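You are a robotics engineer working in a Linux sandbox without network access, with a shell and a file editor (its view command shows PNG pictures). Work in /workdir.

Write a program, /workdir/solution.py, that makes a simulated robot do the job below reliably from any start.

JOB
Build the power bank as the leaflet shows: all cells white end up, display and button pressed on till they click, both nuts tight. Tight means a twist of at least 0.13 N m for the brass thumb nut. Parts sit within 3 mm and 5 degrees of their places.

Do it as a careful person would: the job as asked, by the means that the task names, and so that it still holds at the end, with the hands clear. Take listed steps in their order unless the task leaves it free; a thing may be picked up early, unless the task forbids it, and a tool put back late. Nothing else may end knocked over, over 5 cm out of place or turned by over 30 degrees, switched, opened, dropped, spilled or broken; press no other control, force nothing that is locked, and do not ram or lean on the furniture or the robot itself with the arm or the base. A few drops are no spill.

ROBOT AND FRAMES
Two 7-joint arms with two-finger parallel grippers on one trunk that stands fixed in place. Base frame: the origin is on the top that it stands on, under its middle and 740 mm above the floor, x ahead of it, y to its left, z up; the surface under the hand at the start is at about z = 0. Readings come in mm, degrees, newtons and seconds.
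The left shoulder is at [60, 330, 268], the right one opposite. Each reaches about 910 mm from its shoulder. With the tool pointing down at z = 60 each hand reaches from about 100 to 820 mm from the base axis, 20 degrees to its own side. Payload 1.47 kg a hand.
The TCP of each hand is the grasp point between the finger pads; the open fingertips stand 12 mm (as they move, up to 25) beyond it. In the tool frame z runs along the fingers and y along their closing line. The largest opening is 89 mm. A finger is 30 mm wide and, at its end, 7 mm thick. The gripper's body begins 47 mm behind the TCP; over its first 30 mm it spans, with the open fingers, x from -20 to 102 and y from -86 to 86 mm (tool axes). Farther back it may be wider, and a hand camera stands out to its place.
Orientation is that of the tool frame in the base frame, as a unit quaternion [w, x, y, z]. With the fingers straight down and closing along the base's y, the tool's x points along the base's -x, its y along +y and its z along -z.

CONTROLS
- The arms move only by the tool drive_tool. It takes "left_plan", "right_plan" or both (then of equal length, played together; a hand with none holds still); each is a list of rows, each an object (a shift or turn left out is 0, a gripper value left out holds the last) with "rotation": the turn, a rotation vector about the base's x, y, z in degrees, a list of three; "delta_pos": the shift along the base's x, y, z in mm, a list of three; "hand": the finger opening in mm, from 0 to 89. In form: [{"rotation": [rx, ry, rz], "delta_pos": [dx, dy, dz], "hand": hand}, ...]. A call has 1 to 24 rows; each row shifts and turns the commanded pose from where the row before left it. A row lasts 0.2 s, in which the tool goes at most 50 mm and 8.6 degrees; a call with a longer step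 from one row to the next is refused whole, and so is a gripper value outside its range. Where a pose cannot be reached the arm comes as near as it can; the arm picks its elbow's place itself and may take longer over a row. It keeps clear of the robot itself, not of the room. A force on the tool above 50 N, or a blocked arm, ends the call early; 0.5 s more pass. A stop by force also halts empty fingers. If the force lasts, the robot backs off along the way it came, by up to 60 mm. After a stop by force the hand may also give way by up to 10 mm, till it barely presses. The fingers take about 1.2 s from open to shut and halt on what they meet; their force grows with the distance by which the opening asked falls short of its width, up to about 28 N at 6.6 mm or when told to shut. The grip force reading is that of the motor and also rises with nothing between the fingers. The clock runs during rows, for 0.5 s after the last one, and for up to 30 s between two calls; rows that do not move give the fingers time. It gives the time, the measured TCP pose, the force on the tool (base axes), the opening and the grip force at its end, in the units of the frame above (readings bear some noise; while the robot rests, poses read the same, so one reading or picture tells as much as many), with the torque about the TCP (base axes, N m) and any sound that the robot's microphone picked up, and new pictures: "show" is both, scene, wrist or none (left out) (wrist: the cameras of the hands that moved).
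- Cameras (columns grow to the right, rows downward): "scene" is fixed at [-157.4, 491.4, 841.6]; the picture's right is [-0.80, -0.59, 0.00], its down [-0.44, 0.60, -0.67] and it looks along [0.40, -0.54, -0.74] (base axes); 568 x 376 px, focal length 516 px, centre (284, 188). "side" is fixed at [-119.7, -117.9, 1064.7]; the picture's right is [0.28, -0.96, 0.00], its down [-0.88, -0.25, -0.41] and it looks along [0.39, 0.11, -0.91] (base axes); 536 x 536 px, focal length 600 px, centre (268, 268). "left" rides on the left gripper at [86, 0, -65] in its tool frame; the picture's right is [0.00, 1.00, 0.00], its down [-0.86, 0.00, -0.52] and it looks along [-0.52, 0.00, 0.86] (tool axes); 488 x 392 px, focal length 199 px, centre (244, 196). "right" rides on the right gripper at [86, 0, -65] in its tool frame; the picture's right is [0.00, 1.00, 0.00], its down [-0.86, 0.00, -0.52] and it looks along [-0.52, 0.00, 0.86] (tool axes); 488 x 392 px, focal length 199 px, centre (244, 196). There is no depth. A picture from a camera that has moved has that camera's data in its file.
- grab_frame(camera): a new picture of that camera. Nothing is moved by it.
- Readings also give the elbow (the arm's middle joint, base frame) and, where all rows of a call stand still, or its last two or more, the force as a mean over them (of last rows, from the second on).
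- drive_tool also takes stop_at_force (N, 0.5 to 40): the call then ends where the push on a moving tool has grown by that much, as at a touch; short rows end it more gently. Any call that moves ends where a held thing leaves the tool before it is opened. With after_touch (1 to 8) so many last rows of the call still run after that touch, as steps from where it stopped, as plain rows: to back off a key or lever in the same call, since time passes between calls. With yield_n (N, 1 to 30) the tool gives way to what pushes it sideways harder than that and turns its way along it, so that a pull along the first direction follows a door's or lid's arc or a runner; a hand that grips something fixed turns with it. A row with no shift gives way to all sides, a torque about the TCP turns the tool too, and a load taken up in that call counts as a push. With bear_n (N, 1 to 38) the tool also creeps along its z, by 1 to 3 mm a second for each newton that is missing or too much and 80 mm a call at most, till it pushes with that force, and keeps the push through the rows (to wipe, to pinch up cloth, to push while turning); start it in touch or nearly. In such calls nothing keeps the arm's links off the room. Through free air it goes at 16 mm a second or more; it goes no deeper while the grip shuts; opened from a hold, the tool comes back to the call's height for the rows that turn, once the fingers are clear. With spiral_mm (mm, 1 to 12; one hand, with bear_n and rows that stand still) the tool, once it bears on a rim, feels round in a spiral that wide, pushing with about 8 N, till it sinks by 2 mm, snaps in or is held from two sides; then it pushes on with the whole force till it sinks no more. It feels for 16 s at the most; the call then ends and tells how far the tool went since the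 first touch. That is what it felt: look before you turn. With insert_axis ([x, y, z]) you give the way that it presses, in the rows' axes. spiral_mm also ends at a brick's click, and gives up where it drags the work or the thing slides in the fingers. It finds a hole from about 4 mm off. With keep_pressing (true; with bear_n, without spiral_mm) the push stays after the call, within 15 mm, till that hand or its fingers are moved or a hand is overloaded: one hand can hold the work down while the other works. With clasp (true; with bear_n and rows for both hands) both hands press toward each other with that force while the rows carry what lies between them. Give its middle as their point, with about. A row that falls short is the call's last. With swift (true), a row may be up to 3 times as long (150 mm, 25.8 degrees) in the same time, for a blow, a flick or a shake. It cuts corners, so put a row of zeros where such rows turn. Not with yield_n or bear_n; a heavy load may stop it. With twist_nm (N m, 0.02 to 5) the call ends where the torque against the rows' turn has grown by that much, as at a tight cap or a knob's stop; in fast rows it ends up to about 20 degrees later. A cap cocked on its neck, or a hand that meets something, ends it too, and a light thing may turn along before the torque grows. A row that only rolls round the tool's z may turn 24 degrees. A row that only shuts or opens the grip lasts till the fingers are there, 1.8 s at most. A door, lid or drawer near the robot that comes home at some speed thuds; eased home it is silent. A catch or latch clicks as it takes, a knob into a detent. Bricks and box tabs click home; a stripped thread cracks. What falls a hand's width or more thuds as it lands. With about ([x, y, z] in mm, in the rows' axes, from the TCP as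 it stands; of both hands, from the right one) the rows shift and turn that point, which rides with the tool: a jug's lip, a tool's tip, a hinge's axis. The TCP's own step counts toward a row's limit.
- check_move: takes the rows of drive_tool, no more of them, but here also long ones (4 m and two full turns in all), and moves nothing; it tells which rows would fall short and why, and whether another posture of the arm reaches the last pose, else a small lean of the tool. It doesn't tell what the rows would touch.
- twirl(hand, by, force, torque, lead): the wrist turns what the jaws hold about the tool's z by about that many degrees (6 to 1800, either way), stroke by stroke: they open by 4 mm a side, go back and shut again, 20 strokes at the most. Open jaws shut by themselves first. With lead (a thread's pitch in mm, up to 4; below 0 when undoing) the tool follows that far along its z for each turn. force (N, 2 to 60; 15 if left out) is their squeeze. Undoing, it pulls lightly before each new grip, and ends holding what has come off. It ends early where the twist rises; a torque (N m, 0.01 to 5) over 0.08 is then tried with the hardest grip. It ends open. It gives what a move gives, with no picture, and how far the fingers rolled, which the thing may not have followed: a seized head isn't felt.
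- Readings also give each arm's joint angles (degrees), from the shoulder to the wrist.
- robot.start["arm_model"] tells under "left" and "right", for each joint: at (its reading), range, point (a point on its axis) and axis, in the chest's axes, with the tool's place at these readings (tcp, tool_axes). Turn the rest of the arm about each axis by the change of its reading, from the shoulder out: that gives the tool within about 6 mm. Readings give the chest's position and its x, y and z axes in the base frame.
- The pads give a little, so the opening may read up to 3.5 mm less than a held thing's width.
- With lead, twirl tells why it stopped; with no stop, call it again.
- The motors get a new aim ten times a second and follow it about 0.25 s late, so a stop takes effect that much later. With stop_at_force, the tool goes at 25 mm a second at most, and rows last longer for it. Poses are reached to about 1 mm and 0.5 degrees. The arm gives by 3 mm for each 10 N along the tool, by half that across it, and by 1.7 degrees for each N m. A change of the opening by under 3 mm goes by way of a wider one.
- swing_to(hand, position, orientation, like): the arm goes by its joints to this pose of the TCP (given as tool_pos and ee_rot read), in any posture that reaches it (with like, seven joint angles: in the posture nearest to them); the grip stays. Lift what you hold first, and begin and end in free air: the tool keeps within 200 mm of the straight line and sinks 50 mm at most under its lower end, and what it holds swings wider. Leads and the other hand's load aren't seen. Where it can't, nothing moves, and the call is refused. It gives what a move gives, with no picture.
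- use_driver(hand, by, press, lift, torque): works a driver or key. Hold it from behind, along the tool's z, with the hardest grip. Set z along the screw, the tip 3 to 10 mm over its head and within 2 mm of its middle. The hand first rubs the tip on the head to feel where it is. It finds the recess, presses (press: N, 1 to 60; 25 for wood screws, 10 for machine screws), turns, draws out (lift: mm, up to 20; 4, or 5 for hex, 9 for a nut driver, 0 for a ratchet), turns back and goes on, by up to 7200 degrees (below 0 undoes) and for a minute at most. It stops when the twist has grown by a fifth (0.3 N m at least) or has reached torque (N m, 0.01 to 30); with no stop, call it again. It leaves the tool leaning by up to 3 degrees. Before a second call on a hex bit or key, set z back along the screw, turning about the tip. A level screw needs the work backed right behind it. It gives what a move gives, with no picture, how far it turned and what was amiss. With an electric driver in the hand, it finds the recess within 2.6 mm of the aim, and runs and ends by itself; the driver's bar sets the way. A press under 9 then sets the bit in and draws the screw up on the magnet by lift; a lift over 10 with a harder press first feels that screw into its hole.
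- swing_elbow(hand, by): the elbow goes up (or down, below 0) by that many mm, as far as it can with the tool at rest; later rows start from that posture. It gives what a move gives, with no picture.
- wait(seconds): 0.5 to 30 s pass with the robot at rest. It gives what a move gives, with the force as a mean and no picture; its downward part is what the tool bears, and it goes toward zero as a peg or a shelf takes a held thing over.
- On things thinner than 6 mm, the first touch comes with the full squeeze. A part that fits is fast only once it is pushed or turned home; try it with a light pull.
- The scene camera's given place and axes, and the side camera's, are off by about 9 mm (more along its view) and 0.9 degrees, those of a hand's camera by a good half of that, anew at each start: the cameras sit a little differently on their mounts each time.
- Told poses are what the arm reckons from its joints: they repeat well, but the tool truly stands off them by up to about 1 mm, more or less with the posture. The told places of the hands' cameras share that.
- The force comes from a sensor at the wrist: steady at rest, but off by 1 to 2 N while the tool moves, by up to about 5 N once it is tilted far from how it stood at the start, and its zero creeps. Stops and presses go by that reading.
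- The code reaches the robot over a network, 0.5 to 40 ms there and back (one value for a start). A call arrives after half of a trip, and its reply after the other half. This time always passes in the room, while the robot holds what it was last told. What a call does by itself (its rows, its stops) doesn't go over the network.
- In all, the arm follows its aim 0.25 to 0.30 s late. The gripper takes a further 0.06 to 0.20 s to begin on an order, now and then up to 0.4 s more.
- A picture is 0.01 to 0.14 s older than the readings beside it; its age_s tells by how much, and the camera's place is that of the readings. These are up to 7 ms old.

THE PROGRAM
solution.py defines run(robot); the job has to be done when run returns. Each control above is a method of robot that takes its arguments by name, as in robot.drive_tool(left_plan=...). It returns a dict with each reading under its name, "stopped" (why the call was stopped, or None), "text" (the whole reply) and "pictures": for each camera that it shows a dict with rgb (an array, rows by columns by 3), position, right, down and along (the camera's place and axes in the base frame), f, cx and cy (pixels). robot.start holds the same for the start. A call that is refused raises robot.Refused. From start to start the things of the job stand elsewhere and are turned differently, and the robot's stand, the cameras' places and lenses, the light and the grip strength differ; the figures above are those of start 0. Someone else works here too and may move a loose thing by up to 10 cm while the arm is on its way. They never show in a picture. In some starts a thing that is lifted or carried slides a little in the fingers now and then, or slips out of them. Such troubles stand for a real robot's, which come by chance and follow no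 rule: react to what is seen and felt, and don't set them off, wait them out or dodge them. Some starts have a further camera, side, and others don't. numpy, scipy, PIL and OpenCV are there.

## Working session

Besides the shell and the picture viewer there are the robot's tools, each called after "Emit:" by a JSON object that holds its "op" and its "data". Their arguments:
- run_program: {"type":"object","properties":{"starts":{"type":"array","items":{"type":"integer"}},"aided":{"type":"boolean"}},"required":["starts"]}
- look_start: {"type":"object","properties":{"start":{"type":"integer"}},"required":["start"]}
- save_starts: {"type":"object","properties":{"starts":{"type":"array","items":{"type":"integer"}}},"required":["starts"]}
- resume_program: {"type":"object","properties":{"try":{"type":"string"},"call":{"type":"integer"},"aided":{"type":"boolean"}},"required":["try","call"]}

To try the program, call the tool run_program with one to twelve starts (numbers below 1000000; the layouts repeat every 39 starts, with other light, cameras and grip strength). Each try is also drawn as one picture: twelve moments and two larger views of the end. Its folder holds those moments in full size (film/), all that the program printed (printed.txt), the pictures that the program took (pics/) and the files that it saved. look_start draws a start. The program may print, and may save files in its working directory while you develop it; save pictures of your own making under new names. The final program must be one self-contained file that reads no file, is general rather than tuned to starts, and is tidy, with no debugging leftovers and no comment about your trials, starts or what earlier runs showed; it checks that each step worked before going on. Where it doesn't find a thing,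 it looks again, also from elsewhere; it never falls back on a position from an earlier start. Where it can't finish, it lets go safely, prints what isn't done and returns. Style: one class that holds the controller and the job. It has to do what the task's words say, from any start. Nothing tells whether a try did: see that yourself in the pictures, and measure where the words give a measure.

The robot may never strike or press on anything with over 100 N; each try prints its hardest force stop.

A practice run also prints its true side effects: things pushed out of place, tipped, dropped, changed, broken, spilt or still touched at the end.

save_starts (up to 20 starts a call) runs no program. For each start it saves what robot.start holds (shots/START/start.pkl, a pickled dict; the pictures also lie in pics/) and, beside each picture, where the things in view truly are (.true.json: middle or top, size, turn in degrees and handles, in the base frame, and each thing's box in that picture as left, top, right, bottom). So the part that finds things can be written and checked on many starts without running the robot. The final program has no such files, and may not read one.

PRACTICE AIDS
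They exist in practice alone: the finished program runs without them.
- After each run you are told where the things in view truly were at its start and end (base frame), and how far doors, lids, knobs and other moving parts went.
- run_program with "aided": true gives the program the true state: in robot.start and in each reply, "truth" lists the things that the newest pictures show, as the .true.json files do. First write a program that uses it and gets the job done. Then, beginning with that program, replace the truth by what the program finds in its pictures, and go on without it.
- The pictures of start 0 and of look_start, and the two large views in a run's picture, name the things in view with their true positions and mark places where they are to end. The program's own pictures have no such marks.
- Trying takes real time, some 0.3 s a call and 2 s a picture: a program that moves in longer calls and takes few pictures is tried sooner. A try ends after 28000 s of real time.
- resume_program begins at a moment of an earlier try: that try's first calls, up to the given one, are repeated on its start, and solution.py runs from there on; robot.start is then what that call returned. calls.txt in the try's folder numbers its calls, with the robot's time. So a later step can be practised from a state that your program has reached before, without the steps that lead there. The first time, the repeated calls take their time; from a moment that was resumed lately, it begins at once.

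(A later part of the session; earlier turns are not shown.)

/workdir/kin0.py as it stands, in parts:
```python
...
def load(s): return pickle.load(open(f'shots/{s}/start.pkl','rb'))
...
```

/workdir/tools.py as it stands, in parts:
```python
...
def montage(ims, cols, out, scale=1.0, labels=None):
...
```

```bash
cd /workdir && cat src/20_robot.py src/50_motion.py && cat exp_collect.py && cat tools.py kin0.py
```

```text
# ----------------------------------------------------------------------------------------------
# The robot's shape and kinematics
# ----------------------------------------------------------------------------------------------

# Balls that cover the right arm with all joints at zero: link, centre from the arm's foot, radius.
ARM_BALLS = np.array([
    (1, 0, 0, 267, 52), (2, 0, 72, 267, 52), (2, 0, 72, 330, 50), (2, 0, 72, 390, 55), (2, 0, 0, 435, 48),
    (3, 5, 0, 480, 46), (3, 30, 0, 525, 48), (3, 52, 15, 561, 52),
    (4, 52, -72, 561, 62), (4, 15, -68, 600, 56), (4, -25, -62, 640, 56), (4, -25, -15, 675, 46),
    (4, -25, 0, 715, 44), (5, -25, 0, 750, 42), (5, -25, -35, 795, 42), (5, -25, -70, 845, 38),
    (5, -25, -70, 903, 45), (6, -25, 5, 903, 48), (6, -65, 0, 903, 45), (6, -101, 0, 895, 52),
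    (6, -101, 0, 950, 42), (7, -101, 0, 985, 44)], float)
ARM_LINKS, ARM_RADII = ARM_BALLS[:, 0].astype(int), ARM_BALLS[:, 4]
ARM_FOOT = [cylinder(130, 0, 14), cylinder(96, 0, 267), prism(60, 60, 0, 60, 10, x=-60)]
CAMERA_POST = [cylinder(100, 0, 70), prism(172, 76, 60, 150, 25, x=-20)] + placed(
    shift(-15, 0, 150) @ turn(y=-14), [cylinder(44, 0, 640), prism(150, 150, 590, 740, 20)])
NOMINAL_MOUNT = np.array([[0, -0.8559, -0.5172, 86], [1, 0, 0, 0], [0, -0.5172, 0.8559, -65], [0, 0, 0, 1.0]])
FINGER_HALF_WIDTH = 16.0


def tip_reach(opening):
    """How far the fingertips stand beyond the TCP; the fingers move on an arc."""
    return np.sqrt(55.0 ** 2 - ((opening - 17.0) / 2) ** 2) - 29.4


def gripper_balls(opening):
    """Balls (x, y, z, radius) that cover the gripper in the tool frame, finest at the fingertips."""
    inner, tip = opening / 2, tip_reach(opening)
    elbow = np.array([np.interp(opening, (10, 45, 89), v) for v in ((51, 67, 82), (-44, -53, -71))])
    knuckle = np.array([inner + 11, tip - 47])
    across = np.linspace(-15, 15, 6)
    half = [grid(across, (inner + 1, inner + 6), (tip - 1, tip - 7), [1]),
            grid(across[[0, 2, 3, 5]], (inner + 2, inner + 10.5), (tip - 16, tip - 26, tip - 36), [2]),
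            grid((-8, 8), [knuckle[0]], [knuckle[1]], [9]),
            [(0, *(knuckle + (elbow - knuckle) * s), 10) for s in (0.35, 0.7, 1.0)],
            grid((-10, 10), (14, 40), [-60], [13]), grid([0], [26], (-80, -110, -140), [32]),
            grid((-47,), [7], (-95, -115), [13]), grid((90, 104), [6], (-78, -88), [12])]
    half = np.concatenate([np.asarray(part, float) for part in half])
    middle = [(0, 0, -125, 38), (0, 0, -155, 40), (45, 0, -114, 8), (62, 0, -104, 8), (77, 0, -95, 8)]
    return np.concatenate([half, half * (1, -1, 1, 1), middle])


def link_poses(points, axes, angles):
    """Displacement (n, 8, 4, 4) of each link for n sets of joint angles."""
    angles = np.radians(np.atleast_2d(angles))[..., None, None]
    cross = np.cross(np.eye(3), axes[:, None])
    joints = np.tile(np.eye(4), (len(angles), 7, 1, 1))
    joints[..., :3, :3] += np.sin(angles) * cross + (1 - np.cos(angles)) * (cross @ cross)
    joints[..., :3, 3] = points - (joints[..., :3, :3] @ points[..., None])[..., 0]
    links = [np.broadcast_to(np.eye(4), joints[:, 0].shape)]
    for k in range(7):
        links.append(links[-1] @ joints[:, k])
    return np.stack(links, 1)


def arm_from(model, chest):
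    """The arm's description, brought to the posture with all joints at zero."""
    axes = np.array(model["axis"]) / np.linalg.norm(model["axis"], axis=1)[:, None]
    points = np.array(model["point"]) + chest
    links = link_poses(points, axes, -np.array(model["at"]))[0]
    tool = shift(*(model["tcp"] + chest))
    tool[:3, :3] = Rotation.from_matrix(np.array(model["tool_axes"]).T).as_matrix()
    side = np.sign(axes[0, 2])
    foot = points[0] * (1, 1, 0)
    return SimpleNamespace(points=apply(links[1:], points[:, None])[:, 0], tool=links[7] @ tool,
                           axes=(links[1:, :3, :3] @ axes[..., None])[..., 0], side=side, foot=foot,
                           limits=np.array(model["range"]), balls=ARM_BALLS[:, 1:4] * (1, side, 1) + foot)


def arm_state(arm, angles):
    """Tool poses and the centres of the arm's balls for sets of joint angles."""
    links = link_poses(arm.points, arm.axes, angles)
    return links[:, 7] @ arm.tool, apply(links[:, ARM_LINKS], arm.balls[:, None])[:, :, 0]


def solve_joints(arm, target, angles, rounds):
    """Moves each set of joint angles to the target by the least motion; tells which got there."""
    angles = np.array(angles, float).reshape(-1, 7)
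    for _ in range(rounds + 1):
        links = link_poses(arm.points, arm.axes, angles)
        tool = links[:, 7] @ arm.tool
        axes = (links[:, 1:, :3, :3] @ arm.axes[..., None])[..., 0]
        lever = tool[:, None, :3, 3] - apply(links[:, 1:], arm.points[:, None])[:, :, 0]
        columns = np.concatenate([np.cross(axes, lever) / 300, axes], -1)
        rotation = Rotation.from_matrix(target[:3, :3] @ tool[:, :3, :3].transpose(0, 2, 1)).as_rotvec()
        error = np.c_[(target[:3, 3] - tool[:, :3, 3]) / 300, rotation]
        normal = columns.transpose(0, 2, 1) @ columns + 1e-4 * np.eye(6)
        change = (columns @ np.linalg.solve(normal, error[..., None]))[..., 0]
        angles += np.degrees(change / np.maximum(1, np.abs(change).max(1) / 0.5)[:, None])
    return angles, np.linalg.norm(error, axis=1) < 2e-3


def postures_for(arm, target, near):
    """Distinct postures in which the arm reaches the target, the elbow swung to various sides."""
    offset = target[:3, 3] - 200 * target[:3, 2] - arm.foot
    heading = np.degrees(np.arctan2(offset[1] * arm.side, offset[0]))
    seeds = [(heading - swivel * share, lean, swivel, 120, 0, 70, 0)
             for swivel, share in ((0, 0), (25, 0), (-25, 0), (45, 0.6), (-45, 0.6), (90, 0.6), (-90, 0.6))
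             for lean in (-25, 30)]
    if np.hypot(*offset[:2]) < 330:
        seeds += [(heading - swivel, 10, swivel, 150, flip, -20, 0)
                  for swivel in (0, 70, -70) for flip in (150, -150, 100, -100)]
    seeds = np.array(seeds + [near], float)
    tools = arm_state(arm, seeds)[0][:, :3]
    roll = np.arctan2(tools[..., 1] @ target[:3, 0], tools[..., 0] @ target[:3, 0])
    seeds[:, 6] += np.degrees(roll) * arm.side
    angles, reached = solve_joints(arm, target, seeds, 14)
    angles[:, ::2] = (angles[:, ::2] + 180) % 360 - 180
    distinct = []
    for posture in angles[reached & (joint_room(arm, angles) > 3)]:
        if all(np.abs(posture - other).max() > 8 for other in distinct):
            distinct.append(posture)
    return np.array(distinct).reshape(-1, 7)


def joint_room(arm, angles):
    return np.minimum(angles - arm.limits[:, 0], arm.limits[:, 1] - angles).min(-1)


def joint_line(start, end, degrees=3.0):
    return np.linspace(start, end, 2 + int(np.abs(end - start).max() / degrees))


# ----------------------------------------------------------------------------------------------
# The controller and the job
# ----------------------------------------------------------------------------------------------

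CLEAR_HEIGHT = 125.0  # Above this the hand passes over everything that stands on the table.
TABLE = prism(4000, 4000, -100, 0)
CLUTTER = prism(4000, 4000, -100, CLEAR_HEIGHT - 10)


class PowerBankBuilder:
    """Steps that go wrong raise RuntimeError; the step is then taken up again from what is seen."""

    def __init__(self, robot):
        self.robot = robot
        self.readings = dict(robot.start)
        chest = np.array(robot.start["chest position"])
        self.arms = {hand: arm_from(robot.start["arm_model"][hand], chest) for hand in HANDS}
        self.aims = {hand: self.tool(hand) for hand in HANDS}
        self.openings = {hand: self.width(hand) for hand in HANDS}
        self.loads = {hand: None for hand in HANDS}
        self.mounts = {hand: NOMINAL_MOUNT.copy() for hand in HANDS}
        self.random = np.random.default_rng(0)
        self.room = []
        self.things = []

    # ------------------------------------------------------------------ readings and plain moves

    def call(self, control, **arguments):
        reply = getattr(self.robot, control)(**arguments)
        self.readings.update({key: value for key, value in reply.items() if key.startswith(HANDS)})
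        return reply

    def tool(self, hand):
        w, x, y, z = self.readings[hand + "_ee_rot"]
        pose = shift(*self.readings[hand + "_tool_pos"])
        pose[:3, :3] = Rotation.from_quat([x, y, z, w]).as_matrix()
        return pose

    def joints(self, hand):
        return np.array(self.readings[hand + "_joint angles"], float)

    def width(self, hand):
        return self.readings[hand + "_gripper_width"]

    def force(self, hand):
        return np.array(self.readings[hand + "_ft_force"])

    def drive(self, hand, poses, opening=None, **options):
        """Takes the commanded pose through the given ones; returns why it stopped early, if it did."""
        if opening is not None:
            self.openings[hand] = opening
        for first in range(0, len(poses), 24):
            line, rows = [self.aims[hand]] + poses[first:first + 24], []
            for start, end in zip(line, line[1:]):
                delta, rotation = step_between(start, end)
                rows.append({"delta_pos": delta.tolist(), "rotation": rotation.tolist()})
            if opening is not None:
                rows[0]["hand"] = float(opening)
            stopped = self.call("drive_tool", **{hand + "_plan": rows}, **options)["stopped"]
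            self.aims[hand] = line[-1]
            if stopped:
                self.aims[hand] = self.tool(hand)
                if "row's line" in stopped:
                    dense = [p for a, b in zip(line, line[1:]) for p in [a] + poses_between(a, b, 0.1, 1)]
                    self.aims[hand] = min(dense, key=lambda pose: distance(pose, self.tool(hand)))
                return stopped
        return None

    def move(self, hand, target, opening=None, mm=45.0):
        """A straight move through free air."""
        stopped = self.drive(hand, poses_between(self.aims[hand], target, mm, 8), opening)
        if stopped:
            raise RuntimeError(stopped)
        if distance(self.tool(hand), target) > 4:
            raise RuntimeError("the hand fell short of its aim")

    def set_opening(self, hand, opening):
        self.drive(hand, [self.aims[hand]], opening)

    def swing(self, hand, posture, target=None):
        target = arm_state(self.arms[hand], posture)[0][0] if target is None else target
        x, y, z, w = Rotation.from_matrix(target[:3, :3]).as_quat().tolist()
        stopped = self.call("swing_to", hand=hand, position=target[:3, 3].tolist(), orientation=[w, x, y, z],
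                            like=posture.tolist())["stopped"]
        self.aims[hand] = self.tool(hand) if stopped else target
        if stopped:
            raise RuntimeError(stopped)

    # ------------------------------------------------------------------ keeping clear

    def hand_balls(self, hand):
        """The gripper as it is now, with what it holds."""
        balls, load = gripper_balls(self.width(hand)), self.loads[hand]
        return balls if load is None else np.concatenate([balls, load_balls(load.kind, load.in_hand)])

    def fixtures(self, hand):
        """Everything fixed that this hand has to avoid, but for its own arm's foot."""
        other = self.arms[HANDS[hand == "left"]]
        return self.room + CAMERA_POST + placed(shift(*other.foot), ARM_FOOT + [cylinder(104, 215, 600)])

    def arm_gaps(self, hand, postures, balls):
        """For each posture the gap of the arm to the room, and of the arm and hand to the arm itself."""
        arm = self.arms[hand]
        tools, centres = arm_state(arm, postures)
        gap = gap_to(self.fixtures(hand) + [CLUTTER], centres, ARM_RADII)
        bulk = balls[balls[:, 3] > 5]
        outer = np.concatenate([centres[:, ARM_LINKS > 5], apply(tools, bulk[:, :3])], 1)
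        radii = np.r_[ARM_RADII[ARM_LINKS > 5] - 4, bulk[:, 3]]
        own = np.minimum(gap_between(outer, radii, centres[:, ARM_LINKS < 4], ARM_RADII[ARM_LINKS < 4]),
                         gap_to(placed(shift(*arm.foot), ARM_FOOT), outer, radii))
        forearm = (ARM_LINKS == 4) | (ARM_LINKS == 5) & (ARM_BALLS[:, 3] < 800)
        own = np.minimum(own, gap_between(outer[:, -len(bulk):], bulk[:, 3], centres[:, forearm], ARM_RADII[forearm]))
        wrist = (ARM_LINKS == 5) & (ARM_BALLS[:, 3] > 780)
        own = np.minimum(own, gap_between(centres[:, wrist], ARM_RADII[wrist] - 4,
                                          centres[:, ARM_LINKS < 3], ARM_RADII[ARM_LINKS < 3]))
        return np.minimum(gap, own)

    def travel_gaps(self, hand, postures, balls):
        """For each posture the smallest gap of arm and hand on a way above the things on the table."""
        other = HANDS[hand == "left"]
        tools, centres = arm_state(self.arms[hand], postures)
        hand_centres = apply(tools, balls[:, :3])
        solids = self.fixtures(hand) + [CLUTTER] + placed(shift(*self.arms[hand].foot), ARM_FOOT)
        gap = np.minimum(self.arm_gaps(hand, postures, balls), gap_to(solids, hand_centres, balls[:, 3]))
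        other_tool, other_centres = arm_state(self.arms[other], self.joints(other))
        other_centres = np.concatenate([other_centres[0], apply(other_tool[0], [(0, 0, -40), (20, 0, -100)])])
        other_radii = np.r_[ARM_RADII, 95, 100]
        coarse = (balls[:, 3] > 5) | (np.arange(len(balls)) % 4 == 0)
        return np.minimum(gap, gap_between(np.concatenate([centres, hand_centres[:, coarse]], 1),
                                           np.r_[ARM_RADII, balls[coarse, 3]], other_centres, other_radii))

    def route(self, hand, goal):
        """Postures that lead to the goal by clear, straight joint moves, or None."""
        arm, start, balls = self.arms[hand], self.joints(hand), self.hand_balls(hand)
        ends = np.array([start, goal])
        end_gaps = self.travel_gaps(hand, ends, balls)
        if end_gaps[1] < 0:
            return None

        def clear(a, b):
            line = joint_line(a, b)
            away = np.abs(line[:, None] - ends)[..., :6].max(-1)
            needed = np.minimum(12.0, (np.minimum(end_gaps, 12) - 2 + 0.25 * np.maximum(away - 6, 0)).min(1))
            places = arm_state(arm, line)[0][:, :3, 3]
            chord = np.linspace(places[0], places[-1], len(places))
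            return (np.linalg.norm(places - chord, axis=1).max() < 170
                    and places[:, 2].min() > min(places[0, 2], places[-1, 2]) - 40
                    and (self.travel_gaps(hand, line, balls) >= needed).all())

        if clear(start, goal):
            return [goal]
        trees = [[[start]], [[goal]]]
        for attempt in range(400):
            sample = start + (goal - start) * self.random.uniform(size=7)
            sample += self.random.normal(size=7) * (12 + attempt / 6) * np.array([1, 1, 1, 1, 0.5, 1, 0])
            sample[[1, 3]] -= self.random.uniform(0, 20), self.random.uniform(0, 30)
            sample = np.clip(sample, arm.limits[:, 0] + 8, arm.limits[:, 1] - 8)
            if self.travel_gaps(hand, sample, balls)[0] < 12:
                continue
            joined = []
            for tree in trees:
                nearest = sorted(tree, key=lambda path: np.abs(path[-1] - sample).sum() + 100 * len(path))[:2]
                path = next((path for path in nearest if clear(path[-1], sample)), None)
                if path:
                    tree.append(path + [sample])
                    joined.append(path)
            if len(joined) == 2:
                way, short = joined[0] + [sample] + joined[1][::-1], [0]
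                while short[-1] < len(way) - 1:
                    short.append(next(k for k in range(len(way) - 1, short[-1], -1)
                                      if k == short[-1] + 1 or clear(way[short[-1]], way[k])))
                return [way[k] for k in short[1:]]
        return None

    def park(self, hand, shoulder=90.0):
        """Stands the arm upright, out of the other one's way, with its shoulder turned as given."""
        posture = np.array([shoulder, 0, 30 - shoulder, 20, 0, 40, self.joints(hand)[6].clip(-150, 150)])
        if np.abs(posture - self.joints(hand)).max() > 8:
            self.follow_route(hand, posture)

    def follow_route(self, hand, posture, target=None):
        for _ in range(3):
            way = self.route(hand, posture)
            if way is None:
                break
            try:
                for via in way[:-1]:
                    self.swing(hand, via)
                return self.swing(hand, posture, target)
            except self.robot.Refused:
                if len(way) == 1:
                    break
        raise RuntimeError("no clear way for the %s arm" % hand)

    def travel(self, hand, posture, target):
        """Brings the hand to a pose above the things on the table, in the given posture."""
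        self.park(HANDS[hand == "left"])
        self.follow_route(hand, posture, target)

    def best_posture(self, hand, poses, balls, near=None):
        """The cost and the posture of the arm at the first pose from which it best follows them all."""
        arm = self.arms[hand]
        near = self.joints(hand) if near is None else near
        postures = current = postures_for(arm, poses[0], near)
        if not len(postures):
            return np.inf, None
        gap, room = self.arm_gaps(hand, current, balls), joint_room(arm, current)
        for pose in [p for a, b in zip(poses, poses[1:]) for p in poses_between(a, b, 45, 15)]:
            current, reached = solve_joints(arm, pose, current, 3)
            gap = np.minimum(gap, np.where(reached, self.arm_gaps(hand, current, balls), -1))
            room = np.minimum(room, joint_room(arm, current))
        stretch = np.maximum(0, 55 - np.minimum(postures[:, 3], current[:, 3]))
        cost = (np.abs(postures - near).max(1) / 60 + np.abs(postures[:, [2, 4]]).sum(1) / 90
                + np.maximum(0, 25 - gap) / 5 + np.maximum(0, 20 - room) / 4 + stretch / 8)
        cost[(gap < 2) | (room < 3)] = np.inf
        return cost.min(), postures[cost.argmin()]

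def run(robot):
    b=PowerBankBuilder(robot)
    try: collect(b,robot)
    finally: _save(b)
def collect(b,robot):
    tr=robot.start['truth']
    cells=[t['centre'] for t in tr if t['name']=='purple cell']
    inr=[c for c in cells if any(abs(c[0]-x)<1.5 for x in(205,255,305)) and abs((c[1]-17.5+25)%50-25)<1.5]
    rx=(min(c[0] for c in inr)+max(c[0] for c in inr))/2; ry=np.mean([c[1] for c in inr]); print('rack',rx,ry)
    wall=min(-490,ry-650)
    b.room=[prism(4000,200,0,2000,y=wall-100),prism(200,4000,0,2000,x=rx+460+100)]+placed(shift(rx+255,0,0)@turn(y=30.5),[prism(200,4000,0,310,x=100)])
    def visit(T,hands,tag,opening=None):
        balls=gripper_balls(89)
        for h in hands:
            if gap_to(b.fixtures(h)+placed(shift(*b.arms[h].foot),ARM_FOOT),apply(T,balls[:,:3]),balls[:,3])<8: continue
            c,q=b.best_posture(h,[T],balls)
            if c<6:
                t=_time.process_time()
                try: b.travel(h,q,T)
                except RuntimeError as e: print('fail',e); continue
                b.tag=tag; b.call('grab_frame',camera=h)
                print(tag,h,b.ncall,b.readings['time'],'cpu %.2f'%(_time.process_time()-t),q.round(),(b.joints(h)-q).round()); return h
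        print(tag,'none')
    for h in HANDS:
        for x,y,yaw in ((330,-80 if h=='right' else 250,180),(330,-80 if h=='right' else 250,90),(330,-80 if h=='right' else 250,-90)):
            visit(shift(x,y+min(0,ry-150),240)@turn(z=yaw)@DOWN,[h],'survey')
        for yaw in (90,180,270):
            visit(shift(rx,ry,145)@turn(z=yaw)@DOWN,[h],'rack')
    for y in np.arange(-50,wall+100,-170):
        for yaw in (180,-60):
            visit(shift(340,y,240)@turn(z=yaw)@DOWN,['right'],'survey')
    for t in tr:
        if t['name'] in('purple cell','white spacer'): continue
        for yaw in (t['yaw'],t['yaw']+180):
            visit(shift(*t['centre'][:2],145)@turn(z=yaw)@DOWN,['right','left'],t['name'])
import cv2, numpy as np, glob, json, pickle, sys
def montage(ims, cols, out, scale=1.0, labels=None):
    ims=[cv2.imread(i) if isinstance(i,str) else i for i in ims]
    ims=[cv2.resize(i,None,fx=scale,fy=scale,interpolation=cv2.INTER_CUBIC if scale>1 else cv2.INTER_AREA) if scale!=1 else i.copy() for i in ims]
    h=max(i.shape[0] for i in ims); w=max(i.shape[1] for i in ims)
    rows=(len(ims)+cols-1)//cols
    M=np.zeros((rows*h,cols*w,3),np.uint8)
    for k,i in enumerate(ims):
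        if labels: cv2.putText(i,str(labels[k]),(4,16),0,0.55,(0,255,255),2)
        M[k//cols*h:k//cols*h+i.shape[0],k%cols*w:k%cols*w+i.shape[1]]=i
    cv2.imwrite(out,M)
def crop(f,box,s):
    i=cv2.imread(f) if isinstance(f,str) else f
    return cv2.resize(i[box[1]:box[3],box[0]:box[2]],None,fx=s,fy=s,interpolation=cv2.INTER_CUBIC)
import numpy as np, pickle
from scipy.spatial.transform import Rotation as Rot
def load(s): return pickle.load(open(f'shots/{s}/start.pkl','rb'))
def frames(m,q,chest=(0,0,268.)):
    T=np.eye(4); T[:3,3]=chest; out=[T]
    for p,a,q0,qi in zip(m['point'],m['axis'],m['at'],q):
        a=np.array(a)/np.linalg.norm(a); R=Rot.from_rotvec(a*np.radians(qi-q0)).as_matrix()
        M=np.eye(4); M[:3,:3]=R; M[:3,3]=p-R@p; T=T@M; out.append(T)
    return out
def proj(p,X):
    d=X-p['position']; z=d@p['along']
    return np.stack([p['cx']+p['f']*(d@p['right'])/z,p['cy']+p['f']*(d@p['down'])/z],-1),z
def ray(p,u,v): 
    d=p['along']+p['right']*(u-p['cx'])/p['f']+p['down']*(v-p['cy'])/p['f']; return p['position'],d/np.linalg.norm(d)
def onz(p,u,v,z=0):
    o,d=ray(p,u,v); return o+d*(z-o[2])/d[2]
```

```bash
cd /workdir && ls runs runs/006_start1 runs/006_start1/pics | head -100; ls v | head -50; cat shots/1/pics/000_scene.true.json | head -c 1500
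```

```text
runs:
003_start0
004_start0
005_start0
006_start1
006_start2
006_start5
006_start9

runs/006_start1:
calls.txt
film
film.png
log.pkl
pics
printed.txt
solution.py

runs/006_start1/pics:
000_left.json
000_left.png
000_right.json
000_right.png
000_scene.json
000_scene.png
000_side.json
000_side.png
005_left.json
005_left.png
008_left.json
008_left.png
012_left.json
012_left.png
015_left.json
015_left.png
019_left.json
019_left.png
023_left.json
023_left.png
030_right.json
030_right.png
033_right.json
033_right.png
037_right.json
037_right.png
041_right.json
041_right.png
046_right.json
046_right.png
050_right.json
050_right.png
054_right.json
054_right.png
057_right.json
057_right.png
062_right.json
062_right.png
066_right.json
066_right.png
069_right.json
069_right.png
073_right.json
073_right.png
079_left.json
079_left.png
083_left.json
083_left.png
086_left.json
086_left.png
093_right.json
093_right.png
098_right.json
098_right.png
101_right.json
101_right.png
105_right.json
105_right.png
108_right.json
108_right.png
113_right.json
113_right.png
118_right.json
118_right.png
a.png
b.png
c.png
{"time_s": 0.0, "things": [{"name": "power bank base", "centre": [174.0, 30.0, 54.0], "size": [114.0, 52.0, 108.0], "yaw": -13.0, "tilt": 0, "foot_top_z": [0.0, 108.0], "box": [309, 141, 369, 193]}, {"name": "green contact plate", "centre": [179.0, -114.0, 7.0], "size": [107.0, 45.0, 5.0], "yaw": -110.0, "tilt": 11, "foot_top_z": [0.0, 14.0], "box": [309, 114, 336, 152]}, {"name": "black cell holder", "centre": [78.0, -120.0, 12.0], "size": [107.0, 45.0, 24.0], "yaw": 104.0, "tilt": 0, "foot_top_z": [0.0, 24.0], "box": [348, 105, 388, 147]}, {"name": "purple cell", "centre": [255.0, 268.0, 33.0], "size": [18.0, 18.0, 65.0], "yaw": -90.0, "tilt": 0, "foot_top_z": [0.0, 65.0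], "box": [314, 262, 327, 287]}, {"name": "purple cell", "centre": [255.0, 217.0, 33.0], "size": [18.0, 18.0, 65.0], "yaw": -43.0, "tilt": 0, "foot_top_z": [0.0, 65.0], "box": [310, 237, 322, 262]}, {"name": "purple cell", "centre": [255.0, 168.0, 33.0], "size": [18.0, 18.0, 65.0], "yaw": 4.0, "tilt": 0, "foot_top_z": [0.0, 65.0], "box": [305, 215, 317, 239]}, {"name": "purple cell", "centre": [255.0, 117.0, 33.0], "size": [18.0, 18.0, 65.0], "yaw": 51.0, "tilt": 0, "foot_top_z": [0.0, 65.0], "box": [301, 194, 312, 218]}, {"name": "purple cell", "centre": [234.0, 313.0, 33.0], "size": [18.0, 18.0, 65.0], "yaw": -74.0, "tilt": 0, "foot_top_z": [0.0, 65.0], "box": [331, 284, 346, 314]}, {"name": "purple cell", "centre": [205.0, 217.0, 33.0], "size": [18.0, 18.0, 65.0], "yaw": 145.0, "tilt": 0, "foot_top_z": [0
```

View /workdir/start0/pics/000_side.png

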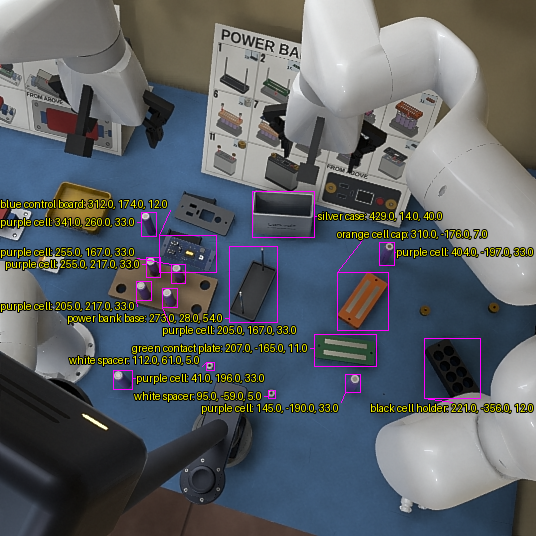

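```bash
cd /workdir && cat > m1.py <<'E'
import sys,pickle
from tools import *
d=sys.argv[1]; log=pickle.load(open(d+'/log.pkl','rb'))
print([(e['n'],e['tag'][:8],e['cam'][0]) for e in log])
a,b=int(sys.argv[2]),int(sys.argv[3])
montage([f"{d}/pics/{e['n']:03d}_{e['cam']}.png" for e in log[a:b]],int(sys.argv[4]) if len(sys.argv)>4 else 4,'v/a.png',labels=[f"{e['n']} {e['tag']}" for e in log[a:b]])
E
python3 m1.py runs/006_start1 6 18; cp v/a.png v/b.png;  python3 m1.py runs/006_start1 18 30
```

```text
[(4, 'survey', 'l'), (7, 'survey', 'l'), (10, 'survey', 'l'), (13, 'rack', 'l'), (16, 'rack', 'l'), (19, 'rack', 'l'), (24, 'survey', 'r'), (27, 'survey', 'r'), (30, 'survey', 'r'), (33, 'rack', 'r'), (37, 'rack', 'r'), (40, 'rack', 'r'), (43, 'survey', 'r'), (46, 'survey', 'r'), (50, 'survey', 'r'), (53, 'survey', 'r'), (56, 'power ba', 'r'), (59, 'power ba', 'r'), (64, 'green co', 'l'), (67, 'green co', 'l'), (70, 'black ce', 'l'), (75, 'black ce', 'r'), (79, 'orange c', 'r'), (82, 'orange c', 'r'), (85, 'blue con', 'r'), (88, 'blue con', 'r'), (92, 'silver c', 'r'), (96, 'silver c', 'r')]
[(4, 'survey', 'l'), (7, 'survey', 'l'), (10, 'survey', 'l'), (13, 'rack', 'l'), (16, 'rack', 'l'), (19, 'rack', 'l'), (24, 'survey', 'r'), (27, 'survey', 'r'), (30, 'survey', 'r'), (33, 'rack', 'r'), (37, 'rack', 'r'), (40, 'rack', 'r'), (43, 'survey', 'r'), (46, 'survey', 'r'), (50, 'survey', 'r'), (53, 'survey', 'r'), (56, 'power ba', 'r'), (59, 'power ba', 'r'), (64, 'green co', 'l'), (67, 'green co', 'l'), (70, 'black ce', 'l'), (75, 'black ce', 'r'), (79, 'orange c', 'r'), (82, 'orange c', 'r'), (85, 'blue con', 'r'), (88, 'blue con', 'r'), (92, 'silver c', 'r'), (96, 'silver c', 'r')][ WARN:0@0.023] global loadsave.cpp:275 findDecoder imread_('runs/006_start1/pics/024_right.png'):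 can't open/read file: check file path/integrity
[ WARN:0@0.023] global loadsave.cpp:275 findDecoder imread_('runs/006_start1/pics/027_right.png'): can't open/read file: check file path/integrity
[ WARN:0@0.050] global loadsave.cpp:275 findDecoder imread_('runs/006_start1/pics/040_right.png'): can't open/read file: check file path/integrity
[ WARN:0@0.050] global loadsave.cpp:275 findDecoder imread_('runs/006_start1/pics/043_right.png'): can't open/read file: check file path/integrity
[ WARN:0@0.067] global loadsave.cpp:275 findDecoder imread_('runs/006_start1/pics/053_right.png'): can't open/read file: check file path/integrity
[ WARN:0@0.067] global loadsave.cpp:275 findDecoder imread_('runs/006_start1/pics/056_right.png'): can't open/read file: check file path/integrity
[ WARN:0@0.067] global loadsave.cpp:275 findDecoder imread_('runs/006_start1/pics/059_right.png'): can't open/read file: check file path/integrity
Traceback (most recent call last):
  File "/workdir/m1.py", line 6, in <module>
    montage([f"{d}/pics/{e['n']:03d}_{e['cam']}.png" for e in log[a:b]],int(sys.argv[4]) if len(sys.argv)>4 else 4,'v/a.png',labels=[f"{e['n']} {e['tag']}" for e in log[a:b]])
    ~~~~~~~^^^^^^^^^^^^^^^^^^^^^^^^^^^^^^^^^^^^^^^^^^^^^^^^^^^^^^^^^^^^^^^^^^^^^^^^^^^^^^^^^^^^^^^^^^^^^^^^^^^^^^^^^^^^^^^^^^^^^^^^^^^^^^^^^^^^^^^^^^^^^^^^^^^^^^^^^^^^^^^^^^^^
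  File "/workdir/tools.py", line 4, in montage
    ims=[cv2.resize(i,None,fx=scale,fy=scale,interpolation=cv2.INTER_CUBIC if scale>1 else cv2.INTER_AREA) if scale!=1 else i.copy() for i in ims]
                                                                                                                            ^^^^^^
AttributeError: 'NoneType' object has no attribute 'copy'
[ WARN:0@0.014] global loadsave.cpp:275 findDecoder imread_('runs/006_start1/pics/064_left.png'): can't open/read file: check file path/integrity
[ WARN:0@0.014] global loadsave.cpp:275 findDecoder imread_('runs/006_start1/pics/067_left.png'): can't open/read file: check file path/integrity
[ WARN:0@0.014] global loadsave.cpp:275 findDecoder imread_('runs/006_start1/pics/070_left.png'): can't open/read file: check file path/integrity
[ WARN:0@0.014] global loadsave.cpp:275 findDecoder imread_('runs/006_start1/pics/075_right.png'): can't open/read file: check file path/integrity
[ WARN:0@0.014] global loadsave.cpp:275 findDecoder imread_('runs/006_start1/pics/079_right.png'): can't open/read file: check file path/integrity
[ WARN:0@0.014] global loadsave.cpp:275 findDecoder imread_('runs/006_start1/pics/082_right.png'): can't open/read file: check file path/integrity
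[ WARN:0@0.014] global loadsave.cpp:275 findDecoder imread_('runs/006_start1/pics/085_right.png'): can't open/read file: check file path/integrity
[ WARN:0@0.014] global loadsave.cpp:275 findDecoder imread_('runs/006_start1/pics/088_right.png'): can't open/read file: check file path/integrity
[ WARN:0@0.014] global loadsave.cpp:275 findDecoder imread_('runs/006_start1/pics/092_right.png'): can't open/read file: check file path/integrity
[ WARN:0@0.014] global loadsave.cpp:275 findDecoder imread_('runs/006_start1/pics/096_right.png'): can't open/read file: check file path/integrity
Traceback (most recent call last):
  File "/workdir/m1.py", line 6, in <module>
    montage([f"{d}/pics/{e['n']:03d}_{e['cam']}.png" for e in log[a:b]],int(sys.argv[4]) if len(sys.argv)>4 else 4,'v/a.png',labels=[f"{e['n']} {e['tag']}" for e in log[a:b]])
    ~~~~~~~^^^^^^^^^^^^^^^^^^^^^^^^^^^^^^^^^^^^^^^^^^^^^^^^^^^^^^^^^^^^^^^^^^^^^^^^^^^^^^^^^^^^^^^^^^^^^^^^^^^^^^^^^^^^^^^^^^^^^^^^^^^^^^^^^^^^^^^^^^^^^^^^^^^^^^^^^^^^^^^^^^^^
  File "/workdir/tools.py", line 4, in montage
    ims=[cv2.resize(i,None,fx=scale,fy=scale,interpolation=cv2.INTER_CUBIC if scale>1 else cv2.INTER_AREA) if scale!=1 else i.copy() for i in ims]
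                                                                                                                            ^^^^^^
AttributeError: 'NoneType' object has no attribute 'copy'
```

View /workdir/v/b.png

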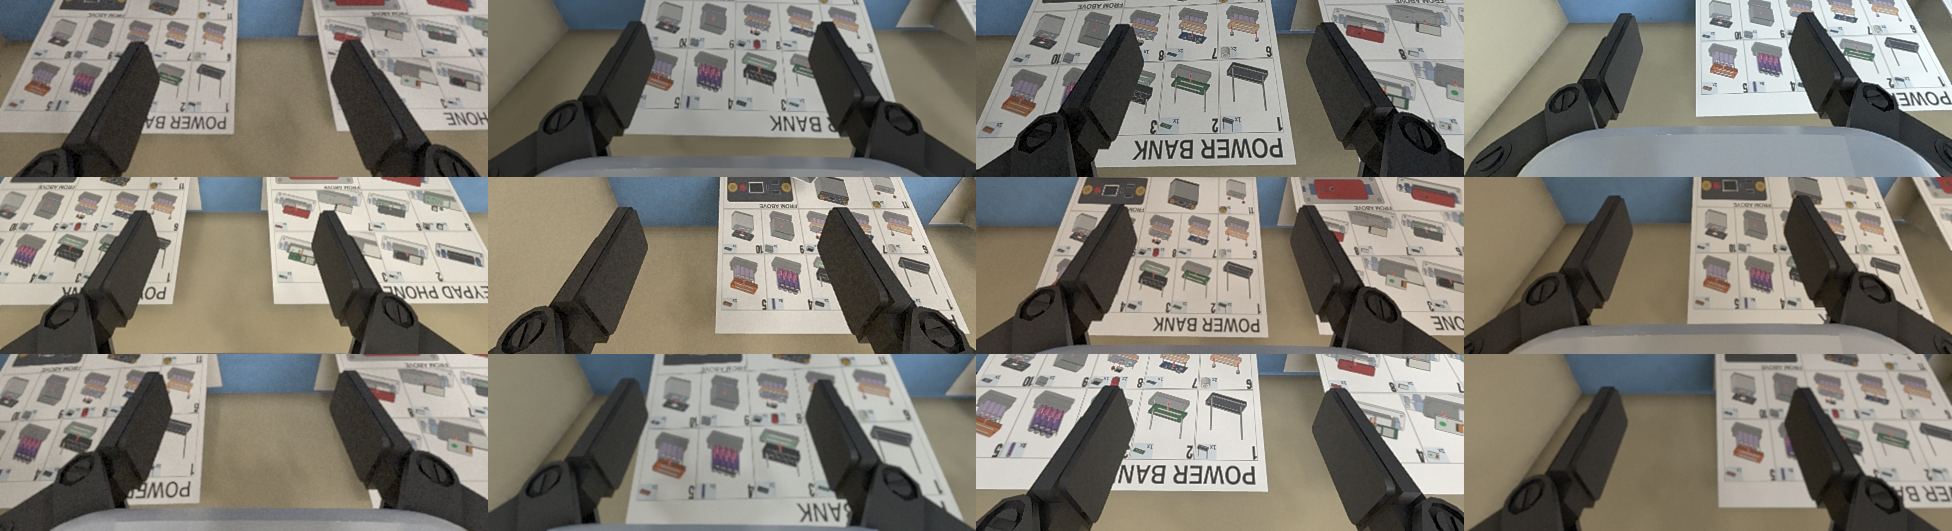

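View /workdir/v/a.png

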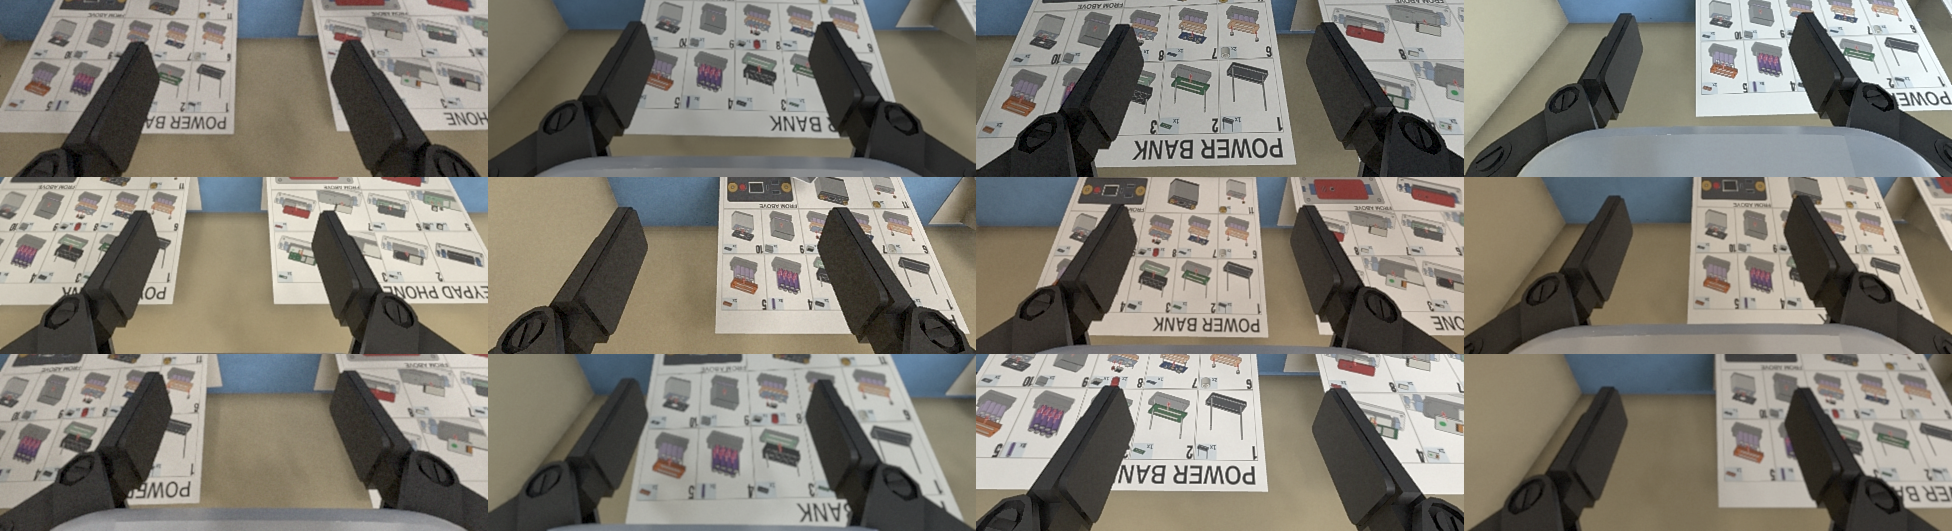

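```bash
cd /workdir && head -30 runs/006_start1/calls.txt | cut -c1-200; cat > data.py <<'E'
import pickle,glob,os,cv2,numpy as np
def load_run(d):
    if not d.startswith('runs'): d=glob.glob('runs/'+d+'*')[0]
    log=pickle.load(open(d+'/log.pkl','rb'))
    files=sorted((f for f in glob.glob(d+'/pics/*.png') if not os.path.basename(f).startswith('000')),key=lambda f:(int(os.path.basename(f).split('_')[0]),f))
    files=files[len(files)-len(log):] if len(files)>=len(log) else files
    for e,f in zip(log,files):
        e['file']=f; e['k']=int(os.path.basename(f).split('_')[0])
        assert f.endswith(e['cam']+'.png'),(f,e['n'])
    return log[:len(files)]
def rgb(e): return cv2.imread(e['file'])[...,::-1].copy()
E
cat > m1.py <<'E'
import sys
from tools import *
from data import *
log=load_run(sys.argv[1])
a,b=int(sys.argv[2]),int(sys.argv[3])
montage([e['file'] for e in log[a:b]],int(sys.argv[4]) if len(sys.argv)>4 else 4,'v/a.png',labels=[f"{i+a}/{e['k']} {e['tag']}" for i,e in enumerate(log[a:b])])
E
python3 m1.py runs/006_start1 6 18; cp v/a.png v/b.png;  python3 m1.py runs/006_start1 18 30
```

```text
1 2.0 s swing_to
2 3.4 s swing_to
3 7.2 s swing_to
4 7.3 s grab_frame
5 8.4 s swing_to
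6 10.9 s swing_to
7 11.0 s grab_frame
8 12.1 s swing_to
9 16.4 s swing_to
10 16.4 s grab_frame
11 17.6 s swing_to
12 20.9 s swing_to
13 21.0 s grab_frame
14 22.1 s swing_to
15 24.2 s swing_to
16 24.2 s grab_frame
17 25.4 s swing_to
18 27.4 s swing_to
19 27.4 s grab_frame
20 29.9 s swing_to
21 32.9 s swing_to
22 36.5 s swing_to
23 38.5 s swing_to
24 38.5 s grab_frame
25 39.8 s swing_to
26 42.3 s swing_to
27 42.3 s grab_frame
28 43.5 s swing_to
29 47.8 s swing_to
30 47.8 s grab_frame
```

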